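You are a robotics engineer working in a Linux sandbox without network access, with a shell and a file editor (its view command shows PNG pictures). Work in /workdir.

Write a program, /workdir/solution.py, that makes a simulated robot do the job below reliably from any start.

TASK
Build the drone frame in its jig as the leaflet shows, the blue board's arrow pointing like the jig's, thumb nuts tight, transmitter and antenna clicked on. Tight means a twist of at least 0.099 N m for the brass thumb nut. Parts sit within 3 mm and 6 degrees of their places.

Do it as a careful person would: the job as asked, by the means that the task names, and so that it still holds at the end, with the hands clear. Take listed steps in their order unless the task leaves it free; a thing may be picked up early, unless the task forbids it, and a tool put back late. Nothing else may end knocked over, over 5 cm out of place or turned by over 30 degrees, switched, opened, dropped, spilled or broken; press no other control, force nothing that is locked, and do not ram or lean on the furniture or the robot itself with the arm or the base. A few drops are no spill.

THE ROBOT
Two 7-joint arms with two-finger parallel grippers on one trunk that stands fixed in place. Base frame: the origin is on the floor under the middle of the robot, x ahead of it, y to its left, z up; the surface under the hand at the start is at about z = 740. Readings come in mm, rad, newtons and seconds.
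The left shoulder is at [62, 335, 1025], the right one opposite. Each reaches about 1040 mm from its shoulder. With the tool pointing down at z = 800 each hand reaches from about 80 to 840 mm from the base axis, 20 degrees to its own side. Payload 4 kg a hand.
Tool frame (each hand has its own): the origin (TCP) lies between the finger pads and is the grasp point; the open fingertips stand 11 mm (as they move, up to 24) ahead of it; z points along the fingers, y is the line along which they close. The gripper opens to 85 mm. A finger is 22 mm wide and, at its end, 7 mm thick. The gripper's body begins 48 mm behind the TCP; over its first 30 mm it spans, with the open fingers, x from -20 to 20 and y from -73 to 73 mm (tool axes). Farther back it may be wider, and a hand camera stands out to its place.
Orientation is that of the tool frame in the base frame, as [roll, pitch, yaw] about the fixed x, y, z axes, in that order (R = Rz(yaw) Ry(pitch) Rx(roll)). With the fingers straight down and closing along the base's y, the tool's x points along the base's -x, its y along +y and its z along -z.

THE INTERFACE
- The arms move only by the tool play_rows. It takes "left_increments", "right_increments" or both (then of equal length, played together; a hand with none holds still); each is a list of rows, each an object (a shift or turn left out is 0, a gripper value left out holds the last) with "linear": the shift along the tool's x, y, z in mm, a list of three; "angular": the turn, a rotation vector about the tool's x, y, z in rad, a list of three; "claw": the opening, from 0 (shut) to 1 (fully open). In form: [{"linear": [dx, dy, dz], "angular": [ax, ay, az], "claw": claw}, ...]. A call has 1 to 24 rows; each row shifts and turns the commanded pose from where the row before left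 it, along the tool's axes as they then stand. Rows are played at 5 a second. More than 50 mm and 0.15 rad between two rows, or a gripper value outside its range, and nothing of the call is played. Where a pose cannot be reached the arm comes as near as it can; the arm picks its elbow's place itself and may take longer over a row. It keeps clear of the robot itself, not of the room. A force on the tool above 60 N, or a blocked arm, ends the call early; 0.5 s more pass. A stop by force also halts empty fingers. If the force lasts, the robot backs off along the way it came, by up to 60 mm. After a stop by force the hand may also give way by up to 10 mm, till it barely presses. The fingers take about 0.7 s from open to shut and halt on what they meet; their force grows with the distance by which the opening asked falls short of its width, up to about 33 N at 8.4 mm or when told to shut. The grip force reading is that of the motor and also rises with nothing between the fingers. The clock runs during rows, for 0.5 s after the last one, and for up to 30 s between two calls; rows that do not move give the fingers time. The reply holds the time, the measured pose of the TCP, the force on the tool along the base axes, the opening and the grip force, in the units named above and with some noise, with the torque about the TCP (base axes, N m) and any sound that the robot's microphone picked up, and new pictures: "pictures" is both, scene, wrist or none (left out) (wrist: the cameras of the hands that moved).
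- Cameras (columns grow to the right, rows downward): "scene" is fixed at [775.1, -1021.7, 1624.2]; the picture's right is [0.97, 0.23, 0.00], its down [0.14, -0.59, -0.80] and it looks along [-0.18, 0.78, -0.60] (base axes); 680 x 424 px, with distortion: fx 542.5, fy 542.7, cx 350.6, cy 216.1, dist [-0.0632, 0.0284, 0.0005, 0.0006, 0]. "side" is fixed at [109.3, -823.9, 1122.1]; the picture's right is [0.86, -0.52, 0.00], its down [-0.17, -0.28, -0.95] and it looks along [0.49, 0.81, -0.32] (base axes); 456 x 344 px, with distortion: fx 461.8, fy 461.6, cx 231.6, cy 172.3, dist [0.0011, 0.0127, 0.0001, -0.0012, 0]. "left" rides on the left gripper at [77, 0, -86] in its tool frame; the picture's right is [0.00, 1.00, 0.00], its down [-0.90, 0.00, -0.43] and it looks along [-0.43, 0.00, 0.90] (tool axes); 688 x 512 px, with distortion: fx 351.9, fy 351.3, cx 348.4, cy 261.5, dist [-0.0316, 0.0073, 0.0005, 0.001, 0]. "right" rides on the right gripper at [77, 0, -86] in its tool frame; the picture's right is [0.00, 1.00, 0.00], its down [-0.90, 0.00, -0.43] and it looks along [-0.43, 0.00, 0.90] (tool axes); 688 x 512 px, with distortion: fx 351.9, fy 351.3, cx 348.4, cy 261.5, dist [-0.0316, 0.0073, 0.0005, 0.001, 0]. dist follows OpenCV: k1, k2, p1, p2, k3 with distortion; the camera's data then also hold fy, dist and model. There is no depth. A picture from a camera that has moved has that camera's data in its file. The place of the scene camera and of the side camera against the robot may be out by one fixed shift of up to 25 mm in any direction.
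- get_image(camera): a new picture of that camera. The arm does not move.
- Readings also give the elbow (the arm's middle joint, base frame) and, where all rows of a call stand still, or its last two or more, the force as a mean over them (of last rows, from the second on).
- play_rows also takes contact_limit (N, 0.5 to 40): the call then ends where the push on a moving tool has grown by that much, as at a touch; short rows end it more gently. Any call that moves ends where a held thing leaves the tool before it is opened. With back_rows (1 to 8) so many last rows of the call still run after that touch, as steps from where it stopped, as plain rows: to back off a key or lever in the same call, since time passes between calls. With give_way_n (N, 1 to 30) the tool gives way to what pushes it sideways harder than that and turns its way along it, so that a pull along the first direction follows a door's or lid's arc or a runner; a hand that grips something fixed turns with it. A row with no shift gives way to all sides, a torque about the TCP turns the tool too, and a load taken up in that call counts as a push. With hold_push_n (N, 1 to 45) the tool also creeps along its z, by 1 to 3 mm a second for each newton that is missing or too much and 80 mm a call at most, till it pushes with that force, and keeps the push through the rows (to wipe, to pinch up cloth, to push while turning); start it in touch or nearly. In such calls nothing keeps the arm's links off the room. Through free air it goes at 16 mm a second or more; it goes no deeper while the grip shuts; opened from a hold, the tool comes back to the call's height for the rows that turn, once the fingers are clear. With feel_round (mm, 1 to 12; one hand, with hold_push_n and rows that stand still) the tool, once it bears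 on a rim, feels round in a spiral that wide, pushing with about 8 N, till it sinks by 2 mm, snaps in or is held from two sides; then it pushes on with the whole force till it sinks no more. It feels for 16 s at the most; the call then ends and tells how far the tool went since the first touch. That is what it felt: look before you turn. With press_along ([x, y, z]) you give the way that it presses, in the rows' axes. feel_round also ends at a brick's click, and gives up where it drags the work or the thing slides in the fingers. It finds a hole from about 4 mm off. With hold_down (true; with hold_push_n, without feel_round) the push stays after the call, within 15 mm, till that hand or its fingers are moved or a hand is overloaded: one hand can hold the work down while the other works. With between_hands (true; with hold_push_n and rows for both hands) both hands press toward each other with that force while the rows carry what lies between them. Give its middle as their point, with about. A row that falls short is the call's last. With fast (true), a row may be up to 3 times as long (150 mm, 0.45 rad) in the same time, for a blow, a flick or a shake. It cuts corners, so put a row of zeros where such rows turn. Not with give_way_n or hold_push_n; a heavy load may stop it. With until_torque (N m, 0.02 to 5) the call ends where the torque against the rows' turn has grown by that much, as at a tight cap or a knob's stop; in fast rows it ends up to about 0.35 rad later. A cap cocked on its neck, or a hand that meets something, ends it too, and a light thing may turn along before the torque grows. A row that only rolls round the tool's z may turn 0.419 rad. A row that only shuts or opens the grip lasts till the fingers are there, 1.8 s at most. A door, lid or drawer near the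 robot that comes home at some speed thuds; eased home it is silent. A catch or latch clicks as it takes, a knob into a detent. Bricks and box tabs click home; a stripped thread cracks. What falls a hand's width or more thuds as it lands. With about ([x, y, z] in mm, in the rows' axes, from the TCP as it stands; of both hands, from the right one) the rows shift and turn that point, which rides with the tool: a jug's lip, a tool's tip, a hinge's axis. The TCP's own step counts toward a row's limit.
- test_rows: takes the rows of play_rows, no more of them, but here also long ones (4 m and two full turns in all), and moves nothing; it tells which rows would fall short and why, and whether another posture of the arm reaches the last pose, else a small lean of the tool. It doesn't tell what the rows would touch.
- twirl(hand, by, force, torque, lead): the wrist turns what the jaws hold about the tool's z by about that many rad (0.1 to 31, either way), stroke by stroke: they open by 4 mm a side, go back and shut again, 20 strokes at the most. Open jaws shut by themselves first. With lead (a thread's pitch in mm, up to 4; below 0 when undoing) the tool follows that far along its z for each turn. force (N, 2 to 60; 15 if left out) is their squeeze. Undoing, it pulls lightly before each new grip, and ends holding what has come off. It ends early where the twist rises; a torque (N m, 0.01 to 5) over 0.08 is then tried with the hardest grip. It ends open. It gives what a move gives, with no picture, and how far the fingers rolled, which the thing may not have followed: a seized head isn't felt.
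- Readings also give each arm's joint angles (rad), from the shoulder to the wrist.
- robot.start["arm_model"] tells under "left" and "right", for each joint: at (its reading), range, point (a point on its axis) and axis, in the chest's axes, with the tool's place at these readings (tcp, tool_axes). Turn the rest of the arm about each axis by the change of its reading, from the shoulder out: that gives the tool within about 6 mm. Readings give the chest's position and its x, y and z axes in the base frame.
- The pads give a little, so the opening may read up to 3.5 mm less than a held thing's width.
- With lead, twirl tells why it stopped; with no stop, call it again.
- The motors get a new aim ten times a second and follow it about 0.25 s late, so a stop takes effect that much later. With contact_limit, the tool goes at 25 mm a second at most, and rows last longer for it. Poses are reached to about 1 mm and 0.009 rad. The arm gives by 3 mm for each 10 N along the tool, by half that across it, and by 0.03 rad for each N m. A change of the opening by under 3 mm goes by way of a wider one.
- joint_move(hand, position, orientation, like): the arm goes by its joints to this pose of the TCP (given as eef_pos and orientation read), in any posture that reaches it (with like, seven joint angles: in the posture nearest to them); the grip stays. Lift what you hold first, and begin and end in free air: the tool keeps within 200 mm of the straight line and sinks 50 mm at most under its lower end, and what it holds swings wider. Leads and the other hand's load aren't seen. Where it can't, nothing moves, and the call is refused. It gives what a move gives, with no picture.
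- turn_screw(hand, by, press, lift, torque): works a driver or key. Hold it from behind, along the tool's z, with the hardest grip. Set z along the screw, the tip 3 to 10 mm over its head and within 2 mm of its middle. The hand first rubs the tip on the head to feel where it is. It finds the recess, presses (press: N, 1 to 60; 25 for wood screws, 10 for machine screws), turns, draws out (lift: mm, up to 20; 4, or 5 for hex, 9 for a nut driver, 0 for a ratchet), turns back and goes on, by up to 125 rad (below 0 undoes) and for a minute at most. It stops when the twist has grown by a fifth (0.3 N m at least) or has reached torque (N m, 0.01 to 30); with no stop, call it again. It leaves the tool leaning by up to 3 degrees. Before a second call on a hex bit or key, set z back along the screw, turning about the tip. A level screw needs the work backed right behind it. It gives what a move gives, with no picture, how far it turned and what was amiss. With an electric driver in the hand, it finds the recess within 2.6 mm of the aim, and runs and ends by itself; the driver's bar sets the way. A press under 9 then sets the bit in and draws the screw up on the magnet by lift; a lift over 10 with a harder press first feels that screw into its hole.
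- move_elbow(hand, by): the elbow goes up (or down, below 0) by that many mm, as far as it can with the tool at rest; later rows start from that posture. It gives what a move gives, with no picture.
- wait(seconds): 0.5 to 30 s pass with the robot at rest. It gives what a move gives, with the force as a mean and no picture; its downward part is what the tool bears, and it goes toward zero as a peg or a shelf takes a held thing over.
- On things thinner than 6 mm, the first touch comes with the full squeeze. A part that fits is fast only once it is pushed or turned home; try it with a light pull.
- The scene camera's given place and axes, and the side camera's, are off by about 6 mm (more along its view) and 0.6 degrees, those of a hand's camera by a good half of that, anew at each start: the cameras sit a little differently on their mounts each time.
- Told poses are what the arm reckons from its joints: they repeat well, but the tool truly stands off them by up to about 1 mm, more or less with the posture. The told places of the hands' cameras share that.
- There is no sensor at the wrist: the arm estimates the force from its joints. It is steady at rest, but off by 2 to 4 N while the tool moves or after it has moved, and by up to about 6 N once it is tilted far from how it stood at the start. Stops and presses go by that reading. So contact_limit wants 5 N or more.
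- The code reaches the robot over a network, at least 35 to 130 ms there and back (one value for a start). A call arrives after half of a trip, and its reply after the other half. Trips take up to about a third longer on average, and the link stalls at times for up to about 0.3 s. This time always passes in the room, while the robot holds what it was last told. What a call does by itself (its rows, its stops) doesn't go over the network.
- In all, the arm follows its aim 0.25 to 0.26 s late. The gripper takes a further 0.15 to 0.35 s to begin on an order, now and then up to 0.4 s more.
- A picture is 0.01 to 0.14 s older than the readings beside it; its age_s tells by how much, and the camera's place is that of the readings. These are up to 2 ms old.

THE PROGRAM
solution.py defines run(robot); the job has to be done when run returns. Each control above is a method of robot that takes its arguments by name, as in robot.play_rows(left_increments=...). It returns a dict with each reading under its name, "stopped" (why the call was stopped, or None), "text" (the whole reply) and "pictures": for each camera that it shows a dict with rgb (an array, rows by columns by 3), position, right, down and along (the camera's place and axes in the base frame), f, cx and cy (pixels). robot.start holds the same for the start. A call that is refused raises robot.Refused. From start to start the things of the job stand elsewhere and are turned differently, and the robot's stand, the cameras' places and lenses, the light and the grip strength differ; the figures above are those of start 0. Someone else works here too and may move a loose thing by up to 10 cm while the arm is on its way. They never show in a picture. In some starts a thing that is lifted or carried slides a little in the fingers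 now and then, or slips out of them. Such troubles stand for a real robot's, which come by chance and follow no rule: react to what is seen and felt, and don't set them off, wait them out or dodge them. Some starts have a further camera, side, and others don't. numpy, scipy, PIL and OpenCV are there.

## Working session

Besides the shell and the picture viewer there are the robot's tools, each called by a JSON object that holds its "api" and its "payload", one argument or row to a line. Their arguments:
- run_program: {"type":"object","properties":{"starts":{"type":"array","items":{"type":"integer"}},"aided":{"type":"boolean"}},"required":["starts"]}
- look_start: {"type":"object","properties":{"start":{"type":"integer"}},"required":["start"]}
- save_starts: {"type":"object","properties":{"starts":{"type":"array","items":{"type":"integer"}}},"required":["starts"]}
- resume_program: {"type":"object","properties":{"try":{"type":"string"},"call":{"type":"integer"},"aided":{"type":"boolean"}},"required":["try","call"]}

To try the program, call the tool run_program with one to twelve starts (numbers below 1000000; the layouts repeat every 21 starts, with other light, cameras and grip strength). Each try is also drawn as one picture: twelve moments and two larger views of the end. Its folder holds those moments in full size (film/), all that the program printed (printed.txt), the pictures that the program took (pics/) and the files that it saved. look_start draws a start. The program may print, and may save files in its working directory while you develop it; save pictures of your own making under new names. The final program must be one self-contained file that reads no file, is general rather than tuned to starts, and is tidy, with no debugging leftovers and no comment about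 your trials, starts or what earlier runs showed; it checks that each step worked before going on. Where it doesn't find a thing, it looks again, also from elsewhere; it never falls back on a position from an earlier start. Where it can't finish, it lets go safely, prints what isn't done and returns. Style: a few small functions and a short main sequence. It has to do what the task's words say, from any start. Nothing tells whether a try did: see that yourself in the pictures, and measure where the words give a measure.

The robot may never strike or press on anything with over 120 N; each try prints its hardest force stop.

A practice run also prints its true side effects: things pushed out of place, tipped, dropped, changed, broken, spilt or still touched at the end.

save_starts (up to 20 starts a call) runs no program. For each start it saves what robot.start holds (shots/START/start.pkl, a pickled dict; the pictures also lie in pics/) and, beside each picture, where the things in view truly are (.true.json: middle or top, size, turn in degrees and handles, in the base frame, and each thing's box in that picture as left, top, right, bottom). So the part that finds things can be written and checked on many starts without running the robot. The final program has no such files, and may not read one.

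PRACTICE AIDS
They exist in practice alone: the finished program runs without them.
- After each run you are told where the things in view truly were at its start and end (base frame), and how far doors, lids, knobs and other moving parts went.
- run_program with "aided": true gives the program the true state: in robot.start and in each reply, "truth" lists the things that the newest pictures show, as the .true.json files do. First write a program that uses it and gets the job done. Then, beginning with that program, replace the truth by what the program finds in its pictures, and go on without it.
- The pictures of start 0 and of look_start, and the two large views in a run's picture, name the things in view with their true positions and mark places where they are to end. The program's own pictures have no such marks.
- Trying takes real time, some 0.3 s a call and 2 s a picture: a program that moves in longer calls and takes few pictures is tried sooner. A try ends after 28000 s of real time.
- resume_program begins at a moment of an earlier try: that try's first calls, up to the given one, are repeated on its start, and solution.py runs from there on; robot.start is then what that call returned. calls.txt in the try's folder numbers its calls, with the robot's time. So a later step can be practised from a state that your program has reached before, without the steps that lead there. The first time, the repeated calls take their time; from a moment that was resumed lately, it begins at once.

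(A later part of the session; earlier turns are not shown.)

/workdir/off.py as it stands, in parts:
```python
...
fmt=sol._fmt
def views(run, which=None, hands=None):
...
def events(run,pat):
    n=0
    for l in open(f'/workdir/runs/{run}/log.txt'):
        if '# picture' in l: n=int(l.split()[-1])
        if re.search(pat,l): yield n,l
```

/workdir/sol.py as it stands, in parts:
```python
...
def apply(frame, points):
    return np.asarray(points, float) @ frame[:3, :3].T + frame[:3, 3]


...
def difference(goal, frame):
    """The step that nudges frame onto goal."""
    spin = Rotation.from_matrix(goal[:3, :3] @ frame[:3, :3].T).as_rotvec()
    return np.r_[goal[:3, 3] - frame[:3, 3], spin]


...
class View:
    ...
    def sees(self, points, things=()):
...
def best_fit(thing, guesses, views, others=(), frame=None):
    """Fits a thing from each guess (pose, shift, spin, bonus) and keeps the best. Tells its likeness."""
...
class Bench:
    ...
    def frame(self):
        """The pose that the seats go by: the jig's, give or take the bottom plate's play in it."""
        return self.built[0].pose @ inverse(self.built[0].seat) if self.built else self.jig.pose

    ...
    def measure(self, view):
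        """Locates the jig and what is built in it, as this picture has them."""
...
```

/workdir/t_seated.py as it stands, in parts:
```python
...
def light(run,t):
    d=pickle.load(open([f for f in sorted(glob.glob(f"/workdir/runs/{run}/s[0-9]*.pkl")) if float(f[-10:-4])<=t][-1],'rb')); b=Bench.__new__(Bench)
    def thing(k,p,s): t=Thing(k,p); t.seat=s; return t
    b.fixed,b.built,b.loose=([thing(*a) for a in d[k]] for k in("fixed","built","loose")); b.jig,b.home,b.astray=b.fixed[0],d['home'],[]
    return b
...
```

View /workdir/runs/040_start192/film.png

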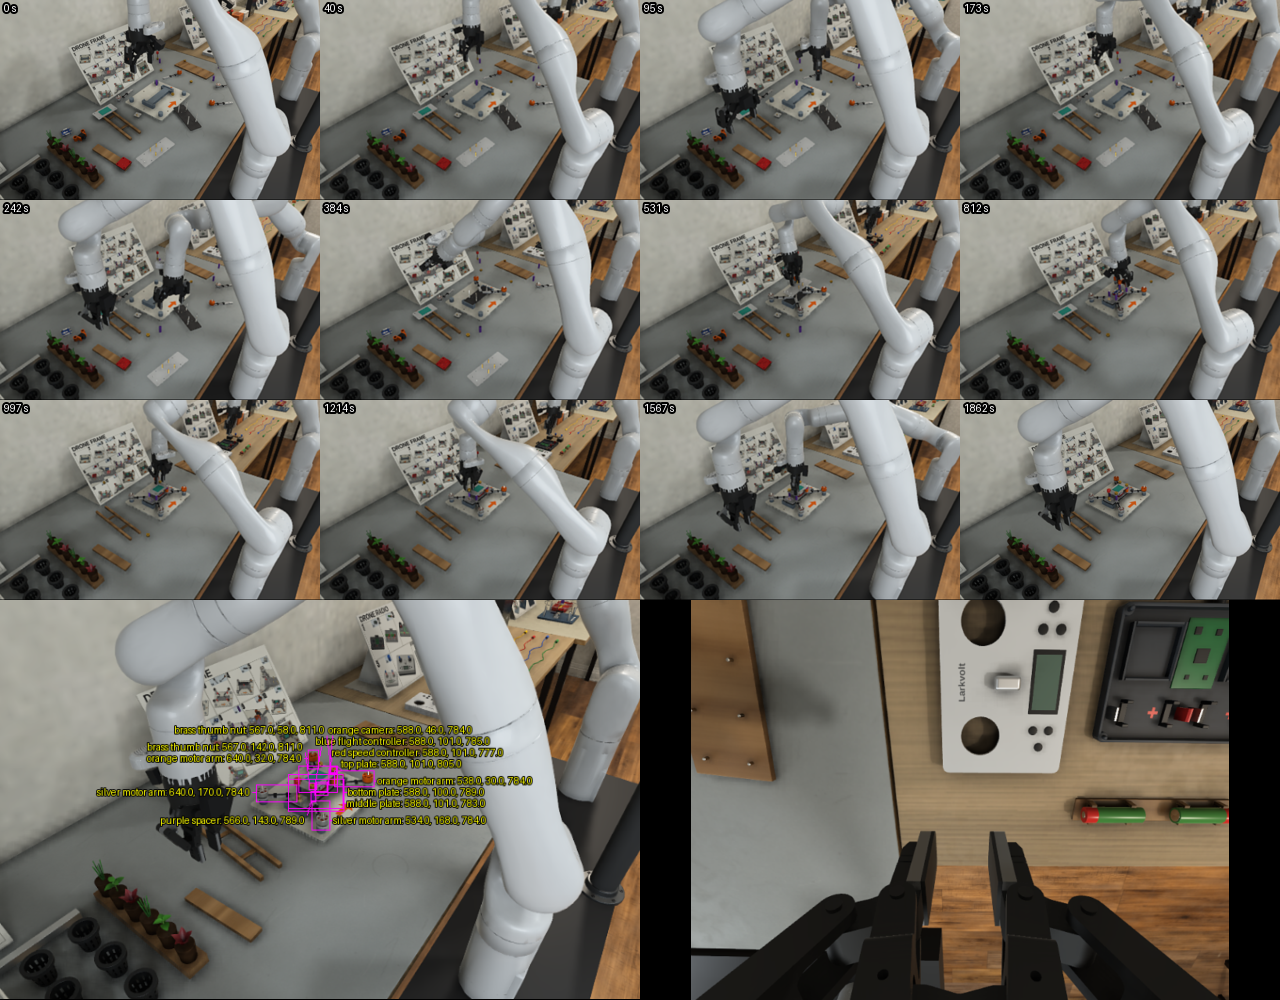

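```bash
cd /workdir && export OMP_NUM_THREADS=1; cat > t_arms.py <<'E'
from t_seated import *
for run in sys.argv[1:]:
    print(run); lastn=0
    for n,l in events(run,' (off|seated) '):
        t=float(l.split()[0]); se='seated' in l
        if not se and n==lastn+1: continue
        lastn=n
        b=light(run,t+(1 if se else -1)); v=views(run,[n])[0]
        try: b.measure(v)
        except Failed: continue
        row=[]
        for p in b.built:
            if 'arm' in p.kind:
                goal=b.frame@p.seat; s=best_fit(p,[(goal,.4,(.005,.005,.04),0)],[v],b.things)
                row.append(f'{np.degrees(difference(p.pose,goal)[5]):5.1f}' if s>.35 and v.sees(apply(p.pose,[(88,0,22)]))[0] else '    .')
        d=difference(b.frame,b.jig.pose)
        if row: print(f'{t:6.0f}',len(b.built),'S' if se else 'o',*row,' | ',fmt(np.r_[d[:2],np.degrees(d[5])].round(1)))
E
python t_arms.py 040_start192 > /tmp/a.txt & python t_arms.py 040_start198 > /tmp/b.txt; wait; paste /tmp/a.txt /tmp/b.txt | expand -t 66
```

```text
040_start192                                                      040_start198
   316 2 S   0.2  |  [0.4, 0.1, 0.1]                                 256 2 S   0.3  |  [0.6, -0.6, -0.1]
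   344 2 o   0.2  |  [0.4, -0.1, 0.1]                                281 2 o   0.9  |  [0.0, -0.5, -0.3]
   357 3 S   0.2   0.5  |  [0.4, 0.4, -0.0]                          299 3 S     .  -0.1  |  [0.1, -0.5, -0.3]
   430 3 o  -0.0     .  |  [0.4, 0.6, -0.1]                          322 3 o  -0.2     .  |  [0.7, -0.0, 0.2]
   448 4 S  -1.4     .  -0.4  |  [0.9, 0.5, 0.5]                     338 4 S     .     .  -0.3  |  [0.9, -0.2, 0.0]
   472 4 o     .     .   0.1  |  [0.6, 0.6, -0.0]                    365 4 o     .     .  -0.1  |  [0.5, -0.3, 0.0]
   490 5 S     .     .   0.0   0.2  |  [0.5, 0.5, -0.0]              384 5 S     .     .  -0.1  -0.3  |  [0.5, -0.2, -0.0]
   526 5 o  -0.4     .  -0.3     .  |  [-0.0, 0.4, 0.4]              412 5 o   0.1     .  -0.2     .  |  [0.4, -0.4, 0.1]
   543 6 S  -0.2     .   0.1     .  |  [0.4, 0.8, 0.0]               425 6 S  -0.2     .  -0.4     .  |  [0.6, -0.7, 0.3]
   560 6 o     .     .  -0.1   0.0  |  [0.6, 0.7, 0.1]               448 6 o     .     .  -0.7  -0.1  |  [0.7, -0.0, 0.2]
   575 7 S     .     .  -0.5  -0.8  |  [0.7, -0.1, 0.6]              468 7 S     .     .  -0.8   0.3  |  [0.3, 0.5, -0.1]
   594 7 o  -0.6     .  -0.4     .  |  [0.4, -0.1, 0.6]              489 7 o  -0.2     .  -0.5     .  |  [0.5, 0.6, 0.0]
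   605 8 S  -0.6     .  -0.3     .  |  [0.6, 0.3, 0.5]               505 8 S  -0.3     .  -0.6     .  |  [0.6, 0.6, 0.1]
   628 8 o  -0.2   0.0     .     .  |  [0.6, 0.3, 0.4]               527 8 o     .     .     .     .  |  [0.6, 0.5, -0.0]
   637 9 S  -0.1   0.1     .     .  |  [0.7, 0.4, 0.3]               552 9 S  -0.8     .  -0.6     .  |  [0.5, 0.1, 0.2]
   655 9 o  -0.4   0.0  -0.0     .  |  [0.6, 0.2, 0.3]               571 9 o  -0.7     .  -0.4     .  |  [0.2, -0.1, 0.1]
   674 10 S  -0.3     .  -0.0     .  |  [0.6, 0.2, 0.3]              586 10 S  -0.6     .  -0.2     .  |  [0.2, -0.3, -0.0]
   693 10 o     .   0.2  -0.1     .  |  [0.5, 0.5, 0.3]              606 10 o     .  -0.7  -0.7     .  |  [0.5, 0.1, 0.2]
   708 11 S     .   0.3  -0.2  -0.2  |  [0.6, 0.7, 0.3]              629 11 S     .  -0.3  -0.5   0.2  |  [0.3, 0.0, 0.0]
   732 11 o  -0.2     .  -0.3   0.0  |  [0.7, 0.7, 0.1]              652 11 o     .     .     .   0.3  |  [0.3, 0.0, -0.0]
   744 12 S     .     .  -0.2   0.1  |  [0.7, 0.7, 0.1]              670 12 S     .     .     .   0.6  |  [0.3, 0.4, -0.1]
   765 12 o  -0.3     .     .  -0.1  |  [0.7, 0.5, 0.2]              697 12 o     .   0.3     .     .  |  [0.2, 0.2, -0.2]
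   783 13 S  -0.3   0.2     .     .  |  [0.7, 0.6, 0.2]              715 13 S     .  -0.0     .   0.6  |  [0.6, 0.5, -0.0]
   806 13 o     .     .     .     .  |  [0.7, 0.6, 0.2]              744 13 o     .     .  -0.9   0.4  |  [0.7, 0.6, 0.1]
   826 14 S  -0.4     .     .     .  |  [0.5, -0.1, 0.4]             764 14 S     .     .  -1.0   0.0  |  [0.2, 0.2, 0.3]
   854 14 o  -0.4  -0.1     .     .  |  [0.2, -0.2, 0.7]             808 15 S  -1.2  -0.4     .     .  |  [0.4, 0.3, 0.3]
   864 15 S  -0.7  -0.4     .     .  |  [-0.0, -0.4, 1.0]            829 15 o  -1.5     .  -0.9     .  |  [0.3, 0.2, 0.3]
   883 15 o  -0.6     .  -0.2     .  |  [0.2, -0.4, 0.5]            1039 16 S  -2.2   4.0  -1.3     .  |  [0.1, -0.5, -0.1]
  1098 16 S  -0.1   3.3   0.4   0.9  |  [-0.4, -0.4, -0.2]          1060 16 o     .   3.8  -1.2   1.3  |  [0.2, -0.3, -0.0]
  1124 16 o     .   3.4   0.7   1.1  |  [-0.2, -0.1, -0.2]          1250 17 S     .     .  -1.3     .  |  [-0.1, 0.5, -0.3]
  1318 17 S  -0.5     .     .   1.5  |  [-0.4, 0.6, -0.3]           1275 17 o     .   3.7  -1.2     .  |  [0.1, 0.5, -0.3]
  1351 17 o     .     .     .   1.9  |  [-0.0, 0.7, -0.3]           1478 18 S     .   3.6  -1.1     .  |  [-0.2, -0.0, -0.2]
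  1570 18 S     .     .     .   2.2  |  [0.2, -0.0, -0.1]           1502 18 o  -2.4     .     .     .  |  [-0.0, -0.1, -0.3]
  1589 18 o  -0.5     .     .     .  |  [0.3, -0.3, -0.1]           1689 19 S  -2.5   3.4     .     .  |  [-0.3, 0.1, 0.0]
  1789 19 S  -0.5   3.6     .   2.0  |  [-0.3, 0.5, 0.3]            1740 19 o     .     .  -1.1     .  |  [-0.2, 0.2, -0.1]
  1843 19 o     .     .   0.9     .  |  [-0.2, 0.6, 0.3]            1751 19 S     .   3.6  -1.0   1.2  |  [-0.0, 0.3, -0.2]
  1857 19 S     .   3.7   0.9   2.2  |  [-0.0, 0.5, 0.2]          
```

```bash
cd /workdir; ls
```

```text
at
build.py
cam0.py
crop.py
dev.py
dims.py
dims0.pkl
dims1.pkl
dims2.pkl
dims2.py
dims3.py
dims4.py
e1.py
ed.py
ex
griprect.py
lg
lib0.py
mont.py
off.py
p_click.py
p_flat.py
p_resume.py
p_sep.py
p_sep_023.py
p_sep_026.py
p_sep_028.py
p_sep_029.py
p_sep_033.py
p_stress.py
p_survey.py
pc
pfit.py
pics
pv
rect.py
rs
runs
sheet.py
shorts.py
shots
sol.py
solution.py
src
src_016
src_017
src_018
src_034
src_039
src_040
start0
strokes.py
t_absent.py
t_again.py
t_arms.py
t_bias.py
t_cal.py
t_cal2.py
t_det.py
t_draw.py
t_held.py
t_held2.py
t_jig.py
t_maze.py
t_nut.py
t_ov.py
t_ov2.py
t_pins.py
t_plan.py
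t_plans.py
t_rate.py
t_right.py
t_seated.py
t_sim.py
t_sim2.py
t_size.py
t_top.py
t_v.py
t_visc.py
t_x.py
t_z.py
tg
tr
truth.py
view
```

```bash
cd /workdir; cat src/h_handling.py; cat src/j_main.py; cat t_arms.py
```

```text
# ---------------------------------------------------------------- handling

# How far above its seat a part first meets what guides it.
ENTRY = {"bottom plate": 6.5, "orange arm": 46.6, "silver arm": 46.6, "middle plate": 41.6, "transmitter": 6.1,
         "red board": 19.2, "blue board": 12.7, "spacer": 39.6, "camera": 30, "top plate": 9.6, "nut": 7.6, "antenna": 5.5}
THREAD, LEAD, TIGHT = 3.8, 0.7, 0.099
ATTEMPTS = 36


def at_rest(bench, part):
    """The part's pose if it stands level, or lies flat on the table or the jig's base."""
    centre, lean = pose(part.shape.middle), np.round(tilt(part.pose) / np.pi * 2) * np.pi / 2
    spin = unit(np.cross(Z, part.pose[:3, 2])) * (lean - tilt(part.pose))
    place = nudged(part.pose @ centre, np.r_[0, 0, 0, spin]) @ inverse(centre)
    floor = TABLE + 9 * (clearance(np.array([(*part.middle[:2], TABLE + 4)]), [bench.jig])[0] < 0)
    return raised(place, floor - lowest(part.shape, place)) if lean else place


def locate(bench, part, views):
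    """Refines a loose part's pose in close pictures, trusting the last one most; in doubt, it rests level."""
    for view in views[:-1]:
        view.error.expect(0.05 + 0.4 * min(norm(difference(view.tool, views[-1].tool)[3:]), 1), 0.0003, pose())
    shift, lean = (3, 3, 1.5 * len(views)), 2 / part.shape.radius
    level = ((3, 3, 0.5), (0.02, 0.02, 0.08)) if tilt(part.pose) > np.pi / 4 else (shift, (1e-3, 1e-3, 0.08))
    guesses = [(part.pose, shift, (lean, lean, 0.08), 0), (at_rest(bench, part), *level, 0.03)]
    if part.kind == "nut":
        guesses += [(place @ part.shape.flip, *doubt, bonus - 0.02) for place, *doubt, bonus in guesses]
    best_fit(part, guesses, views, bench.things)
    if part.kind != "spacer":
        part.pose = oriented(part, views, part.near(bench.things)).pose
    score = likeness(part, views[-1:], bench.things)
    trace("located", part, score)
    if score < 0.25:
        raise Failed(f"the {part.kind} is not where it was")


def pick(bench, part, seats):
    """Looks at the part from above and from close by, and takes it. Tells the plan that it went by."""
    plan, views = best_plan(bench, part, seats), []
    try:
        for _ in range(6):
            hand, near = bench.use(plan.hand), part.pose @ plan.grip.pose @ pose(-35 * Z)
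            views = [view for view in views if view.hand is hand]
            hand.open(plan.grip.width + 11 if views else 85, wait=False)
            hand.travel(near if views else vantage(hand, part, near))
            if len(views) > 1 and norm(difference(near, views[-1].tool) * (1, 1, 1, 30, 30, 30)) < 25:
                grasp(hand, part, plan.grip)
                return plan
            views.append(hand.look())
            locate(bench, part, views)
            plan = best_plan(bench, part, seats, plan, views)
        raise Failed(f"no grip on the {part.kind} is found")
    finally:
        bench.tried.append((plan.hand, part.pose @ plan.grip.pose))


def grasp(hand, part, grip):
    """Shuts the fingers on the part; thin parts are taken as deep as what they lie on allows."""
    hand.move(raised(part.pose @ grip.pose, 7), within=0.6)
    deeper = 2.0 * (grip.low < 1)
    if hand.lower(7 + deeper) - deeper > 2.5 - 1.2 * min(grip.low, 0):
        raise Failed(f"the fingers do not get round the {part.kind}")
    hand.open(0)
    if abs(hand.gap - grip.width + 1) > 3:
        raise Failed(f"the fingers missed the {part.kind}")
    slip = (inverse(part.pose @ grip.pose) @ hand.tool)[:3, 3] * (1, 0, 1)
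    hand.held, hand.hold, hand.source = part, inverse(grip.pose @ pose(slip)), part.pose
    trace("grasped", slip)


def measure_held(hand, view):
    """Refines where the part sits in the fingers; it may have slid down in them, or tipped between the pads."""
    part, place = hand.held, view.tool @ hand.hold
    guesses = [(place, (0.5, 0.3, 0.5), (0.01, 0.005, 0.015), 0.04), (place, (0.6, 0.3, 4), (0.01, 0.1, 0.015), 0)]
    score = best_fit(part, guesses, [view], frame=view.tool @ pose(Z * (fingertip(hand.gap) - 6)))
    trace("held", difference(inverse(view.tool) @ part.pose, hand.hold), score)
    hand.hold = inverse(view.tool) @ part.pose
    return score


def lay_down(bench, hand, place):
    part = hand.held
    hand.travel(raised(place, 18) @ inverse(hand.hold))
    measure_held(hand, hand.look())
    hand.move(raised(place, 8) @ inverse(hand.hold))
    hand.lower(12)
    let_go(hand)
    part.pose, bench.tried = place, []


def let_go(hand):
    hand.open(hand.gap + 9)
    hand.move(raised(hand.aim, 45))


def line_up(bench, hand, seat):
    """Brings the held part just over its guides, going by pictures that show both."""
    part = hand.held
    hand.travel(raised(bench.frame @ seat, ENTRY[part.kind] + 10) @ inverse(hand.hold))
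    for count in range(4):
        view = hand.look()
        bench.measure(view)
        if measure_held(hand, view) < 0.18:
            raise Failed(f"the {part.kind} sits awry in the fingers")
        goal = raised(bench.frame @ seat, ENTRY[part.kind] + 2.5)
        off = norm(difference(goal, part.pose)[:3])
        trace("off", difference(goal, part.pose))
        hand.move(goal @ inverse(hand.hold), within=0.25 if count else None)
        if count and off < 2.5:
            return


def guides_of(bench, part):
    """The seat on whose guides the part already is, if any."""
    return bench.seat_of(part, ENTRY[part.kind] - 2, 0.3)


def true_up(bench, hand, seat):
    """Sets the held part straight over its seat, at about the height it has."""
    goal = bench.frame @ seat
    hand.move(raised(goal, hand.held.pose[2, 3] - goal[2, 3] + 0.5) @ inverse(hand.hold))


def push_home(bench, hand, seat):
    """Lowers the held part along its guides, and rubs it round where it sticks. A nut goes down to its thread."""
    part, goal = hand.held, raised(bench.frame @ seat, THREAD * (hand.held.kind == "nut"))
    hand.heard = ""
    for push in (9, 14, 20, None):
        hand.lower(max(part.pose[2, 3] - goal[2, 3], 0) + 2, 8)
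        trace("short", part.kind, part.pose[2, 3] - goal[2, 3], difference(goal, part.pose))
        if "snap" in hand.heard if part.kind in CLICKING else part.pose[2, 3] - goal[2, 3] < 1.2:
            return True
        if push:
            hand.feel_in(push, 3)
            true_up(bench, hand, seat)
    return False


def tighten(hand, seat):
    """Starts the held nut, and runs it down its thread until the twist is well over what counts as tight."""
    hand.held = None
    hand.call("twirl", by=2, lead=LEAD)
    hand.move(upright(apply(seat, Z * (THREAD + 3 + fingertip(16))), attitude(hand.aim)[3]), within=0.4)
    for _ in range(6):
        hand.call("twirl", by=31, lead=LEAD, torque=1.5 * TIGHT)
        why = hand.reply["text"].partition("stopped:")[2]
        trace("twirled", why)
        if hand.gap < 18:
            break
        if "rose to the torque" in why or any(float(twist) > 1.1 * TIGHT for twist in re.findall(r"about (\S+) N m", why)):
            return
    raise Failed("a nut does not get tight")


def seated(bench, hand, part, seat):
    """Tells whether a new picture shows the part in its seat rather than beside it, and the right way round."""
    view = hand.look()
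    bench.measure(view)
    guesses = [(bench.frame @ seat, (0.7, 0.7, 1), 0.015, 0.05), (part.pose, (4, 4, 0.5), 0.015, 0)]
    score = best_fit(part, guesses, [view], bench.things)
    part.pose = oriented(part, [view], part.near(bench.things)).pose
    trace("seated", part.kind, difference(part.pose, bench.frame @ seat), score)
    return score > 0.4 and bench.seat_of(part) is not None


def insert(bench, hand, seat):
    part = hand.held
    for again in (False, True):
        if again or guides_of(bench, part) is None:
            line_up(bench, hand, seat)
        else:
            true_up(bench, hand, seat)
        if push_home(bench, hand, seat):
            break
    else:
        raise Failed(f"the {part.kind} does not go on")
    if part.kind == "nut":
        tighten(hand, bench.frame @ seat)
    let_go(hand)
    if not (part.kind in FASTENED or seated(bench, hand, part, seat)):
        raise Failed(f"the {part.kind} does not sit right")
    trace("fastened", part.kind in FASTENED and seated(bench, hand, part, seat))
    bench.file(part, bench.built, seat)


# ---------------------------------------------------------------- the job

def free_hands(bench):
    """Gets the hands empty and clear. A part that is on its guides stays there."""
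    for hand in bench.hands:
        if hand.held and guides_of(bench, hand.held) is None:
            hand.lower(min(hand.held.skin[:, 2].min() - TABLE - 90, 0), 15)
            lay_down(bench, hand, free_place(bench, hand))
        hand.retreat()


def advance(bench):
    """Builds in the leaflet's next part, or does what must come first: frees it, moves one away, sets it upright or nearer."""
    kind, seat = bench.todo[0]
    trace("step", bench, kind)
    if all(part.kind != kind for part in bench.loose):
        return bench.find(kind, [bench.frame @ seat])
    wanted = min((part for part in bench.loose if part.kind == kind), key=lambda part: norm(part.middle - bench.jig.middle))
    for other in wanted.near(bench.loose, 0):
        with bench.handling(wanted, other):
            if (kind, other.kind) == ("middle plate", "top plate") and interlocked(bench, wanted, other):
                return part_plates(bench, wanted, other)
    part = in_the_way(bench) or lying_on(bench, wanted) or wanted
    guided = guides_of(bench, part)
    with bench.handling(part):
        plan = pick(bench, part, [] if part is not wanted else ways_round(kind, seat) if guided is None else [guided])
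        if plan.seat is None:
            return lay_down(bench, plan.hand, free_place(bench, plan.hand, aside=part is not wanted))
        return insert(bench, plan.hand, plan.seat)


def build(bench):
    """Works through the leaflet. After a trouble it frees the hands, finds the part again and goes on."""
    attempts, last = Counter(), "it makes no headway"
    while bench.todo:
        attempts[len(bench.todo)] += 1
        if attempts[len(bench.todo)] > ATTEMPTS:
            raise Lost(last)
        try:
            if not bench.fixed:
                bench.get_ready()
            elif bench.astray:
                free_hands(bench)
                bench.find_again(bench.astray[0])
            else:
                advance(bench)
        except Failed as trouble:
            trace("TROUBLE", trouble)
            last = str(trouble)


def clear_away(bench):
    for _ in range(3):
        with suppress(Failed):
            free_hands(bench)
            bench.use(None)
            return


def run(robot):
    bench = Bench(robot)
    try:
        build(bench)
        print("The frame is built.")
    except Lost as trouble:
        print(f"Not finished: {trouble}. Still to fit:", ", ".join(kind for kind, _ in bench.todo))
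    finally:
        clear_away(bench)
from t_seated import *
for run in sys.argv[1:]:
    print(run); lastn=0
    for n,l in events(run,' (off|seated) '):
        t=float(l.split()[0]); se='seated' in l
        if not se and n==lastn+1: continue
        lastn=n
        b=light(run,t+(1 if se else -1)); v=views(run,[n])[0]
        try: b.measure(v)
        except Failed: continue
        row=[]
        for p in b.built:
            if 'arm' in p.kind:
                goal=b.frame@p.seat; s=best_fit(p,[(goal,.4,(.005,.005,.04),0)],[v],b.things)
                row.append(f'{np.degrees(difference(p.pose,goal)[5]):5.1f}' if s>.35 and v.sees(apply(p.pose,[(88,0,22)]))[0] else '    .')
        d=difference(b.frame,b.jig.pose)
        if row: print(f'{t:6.0f}',len(b.built),'S' if se else 'o',*row,' | ',fmt(np.r_[d[:2],np.degrees(d[5])].round(1)))
```

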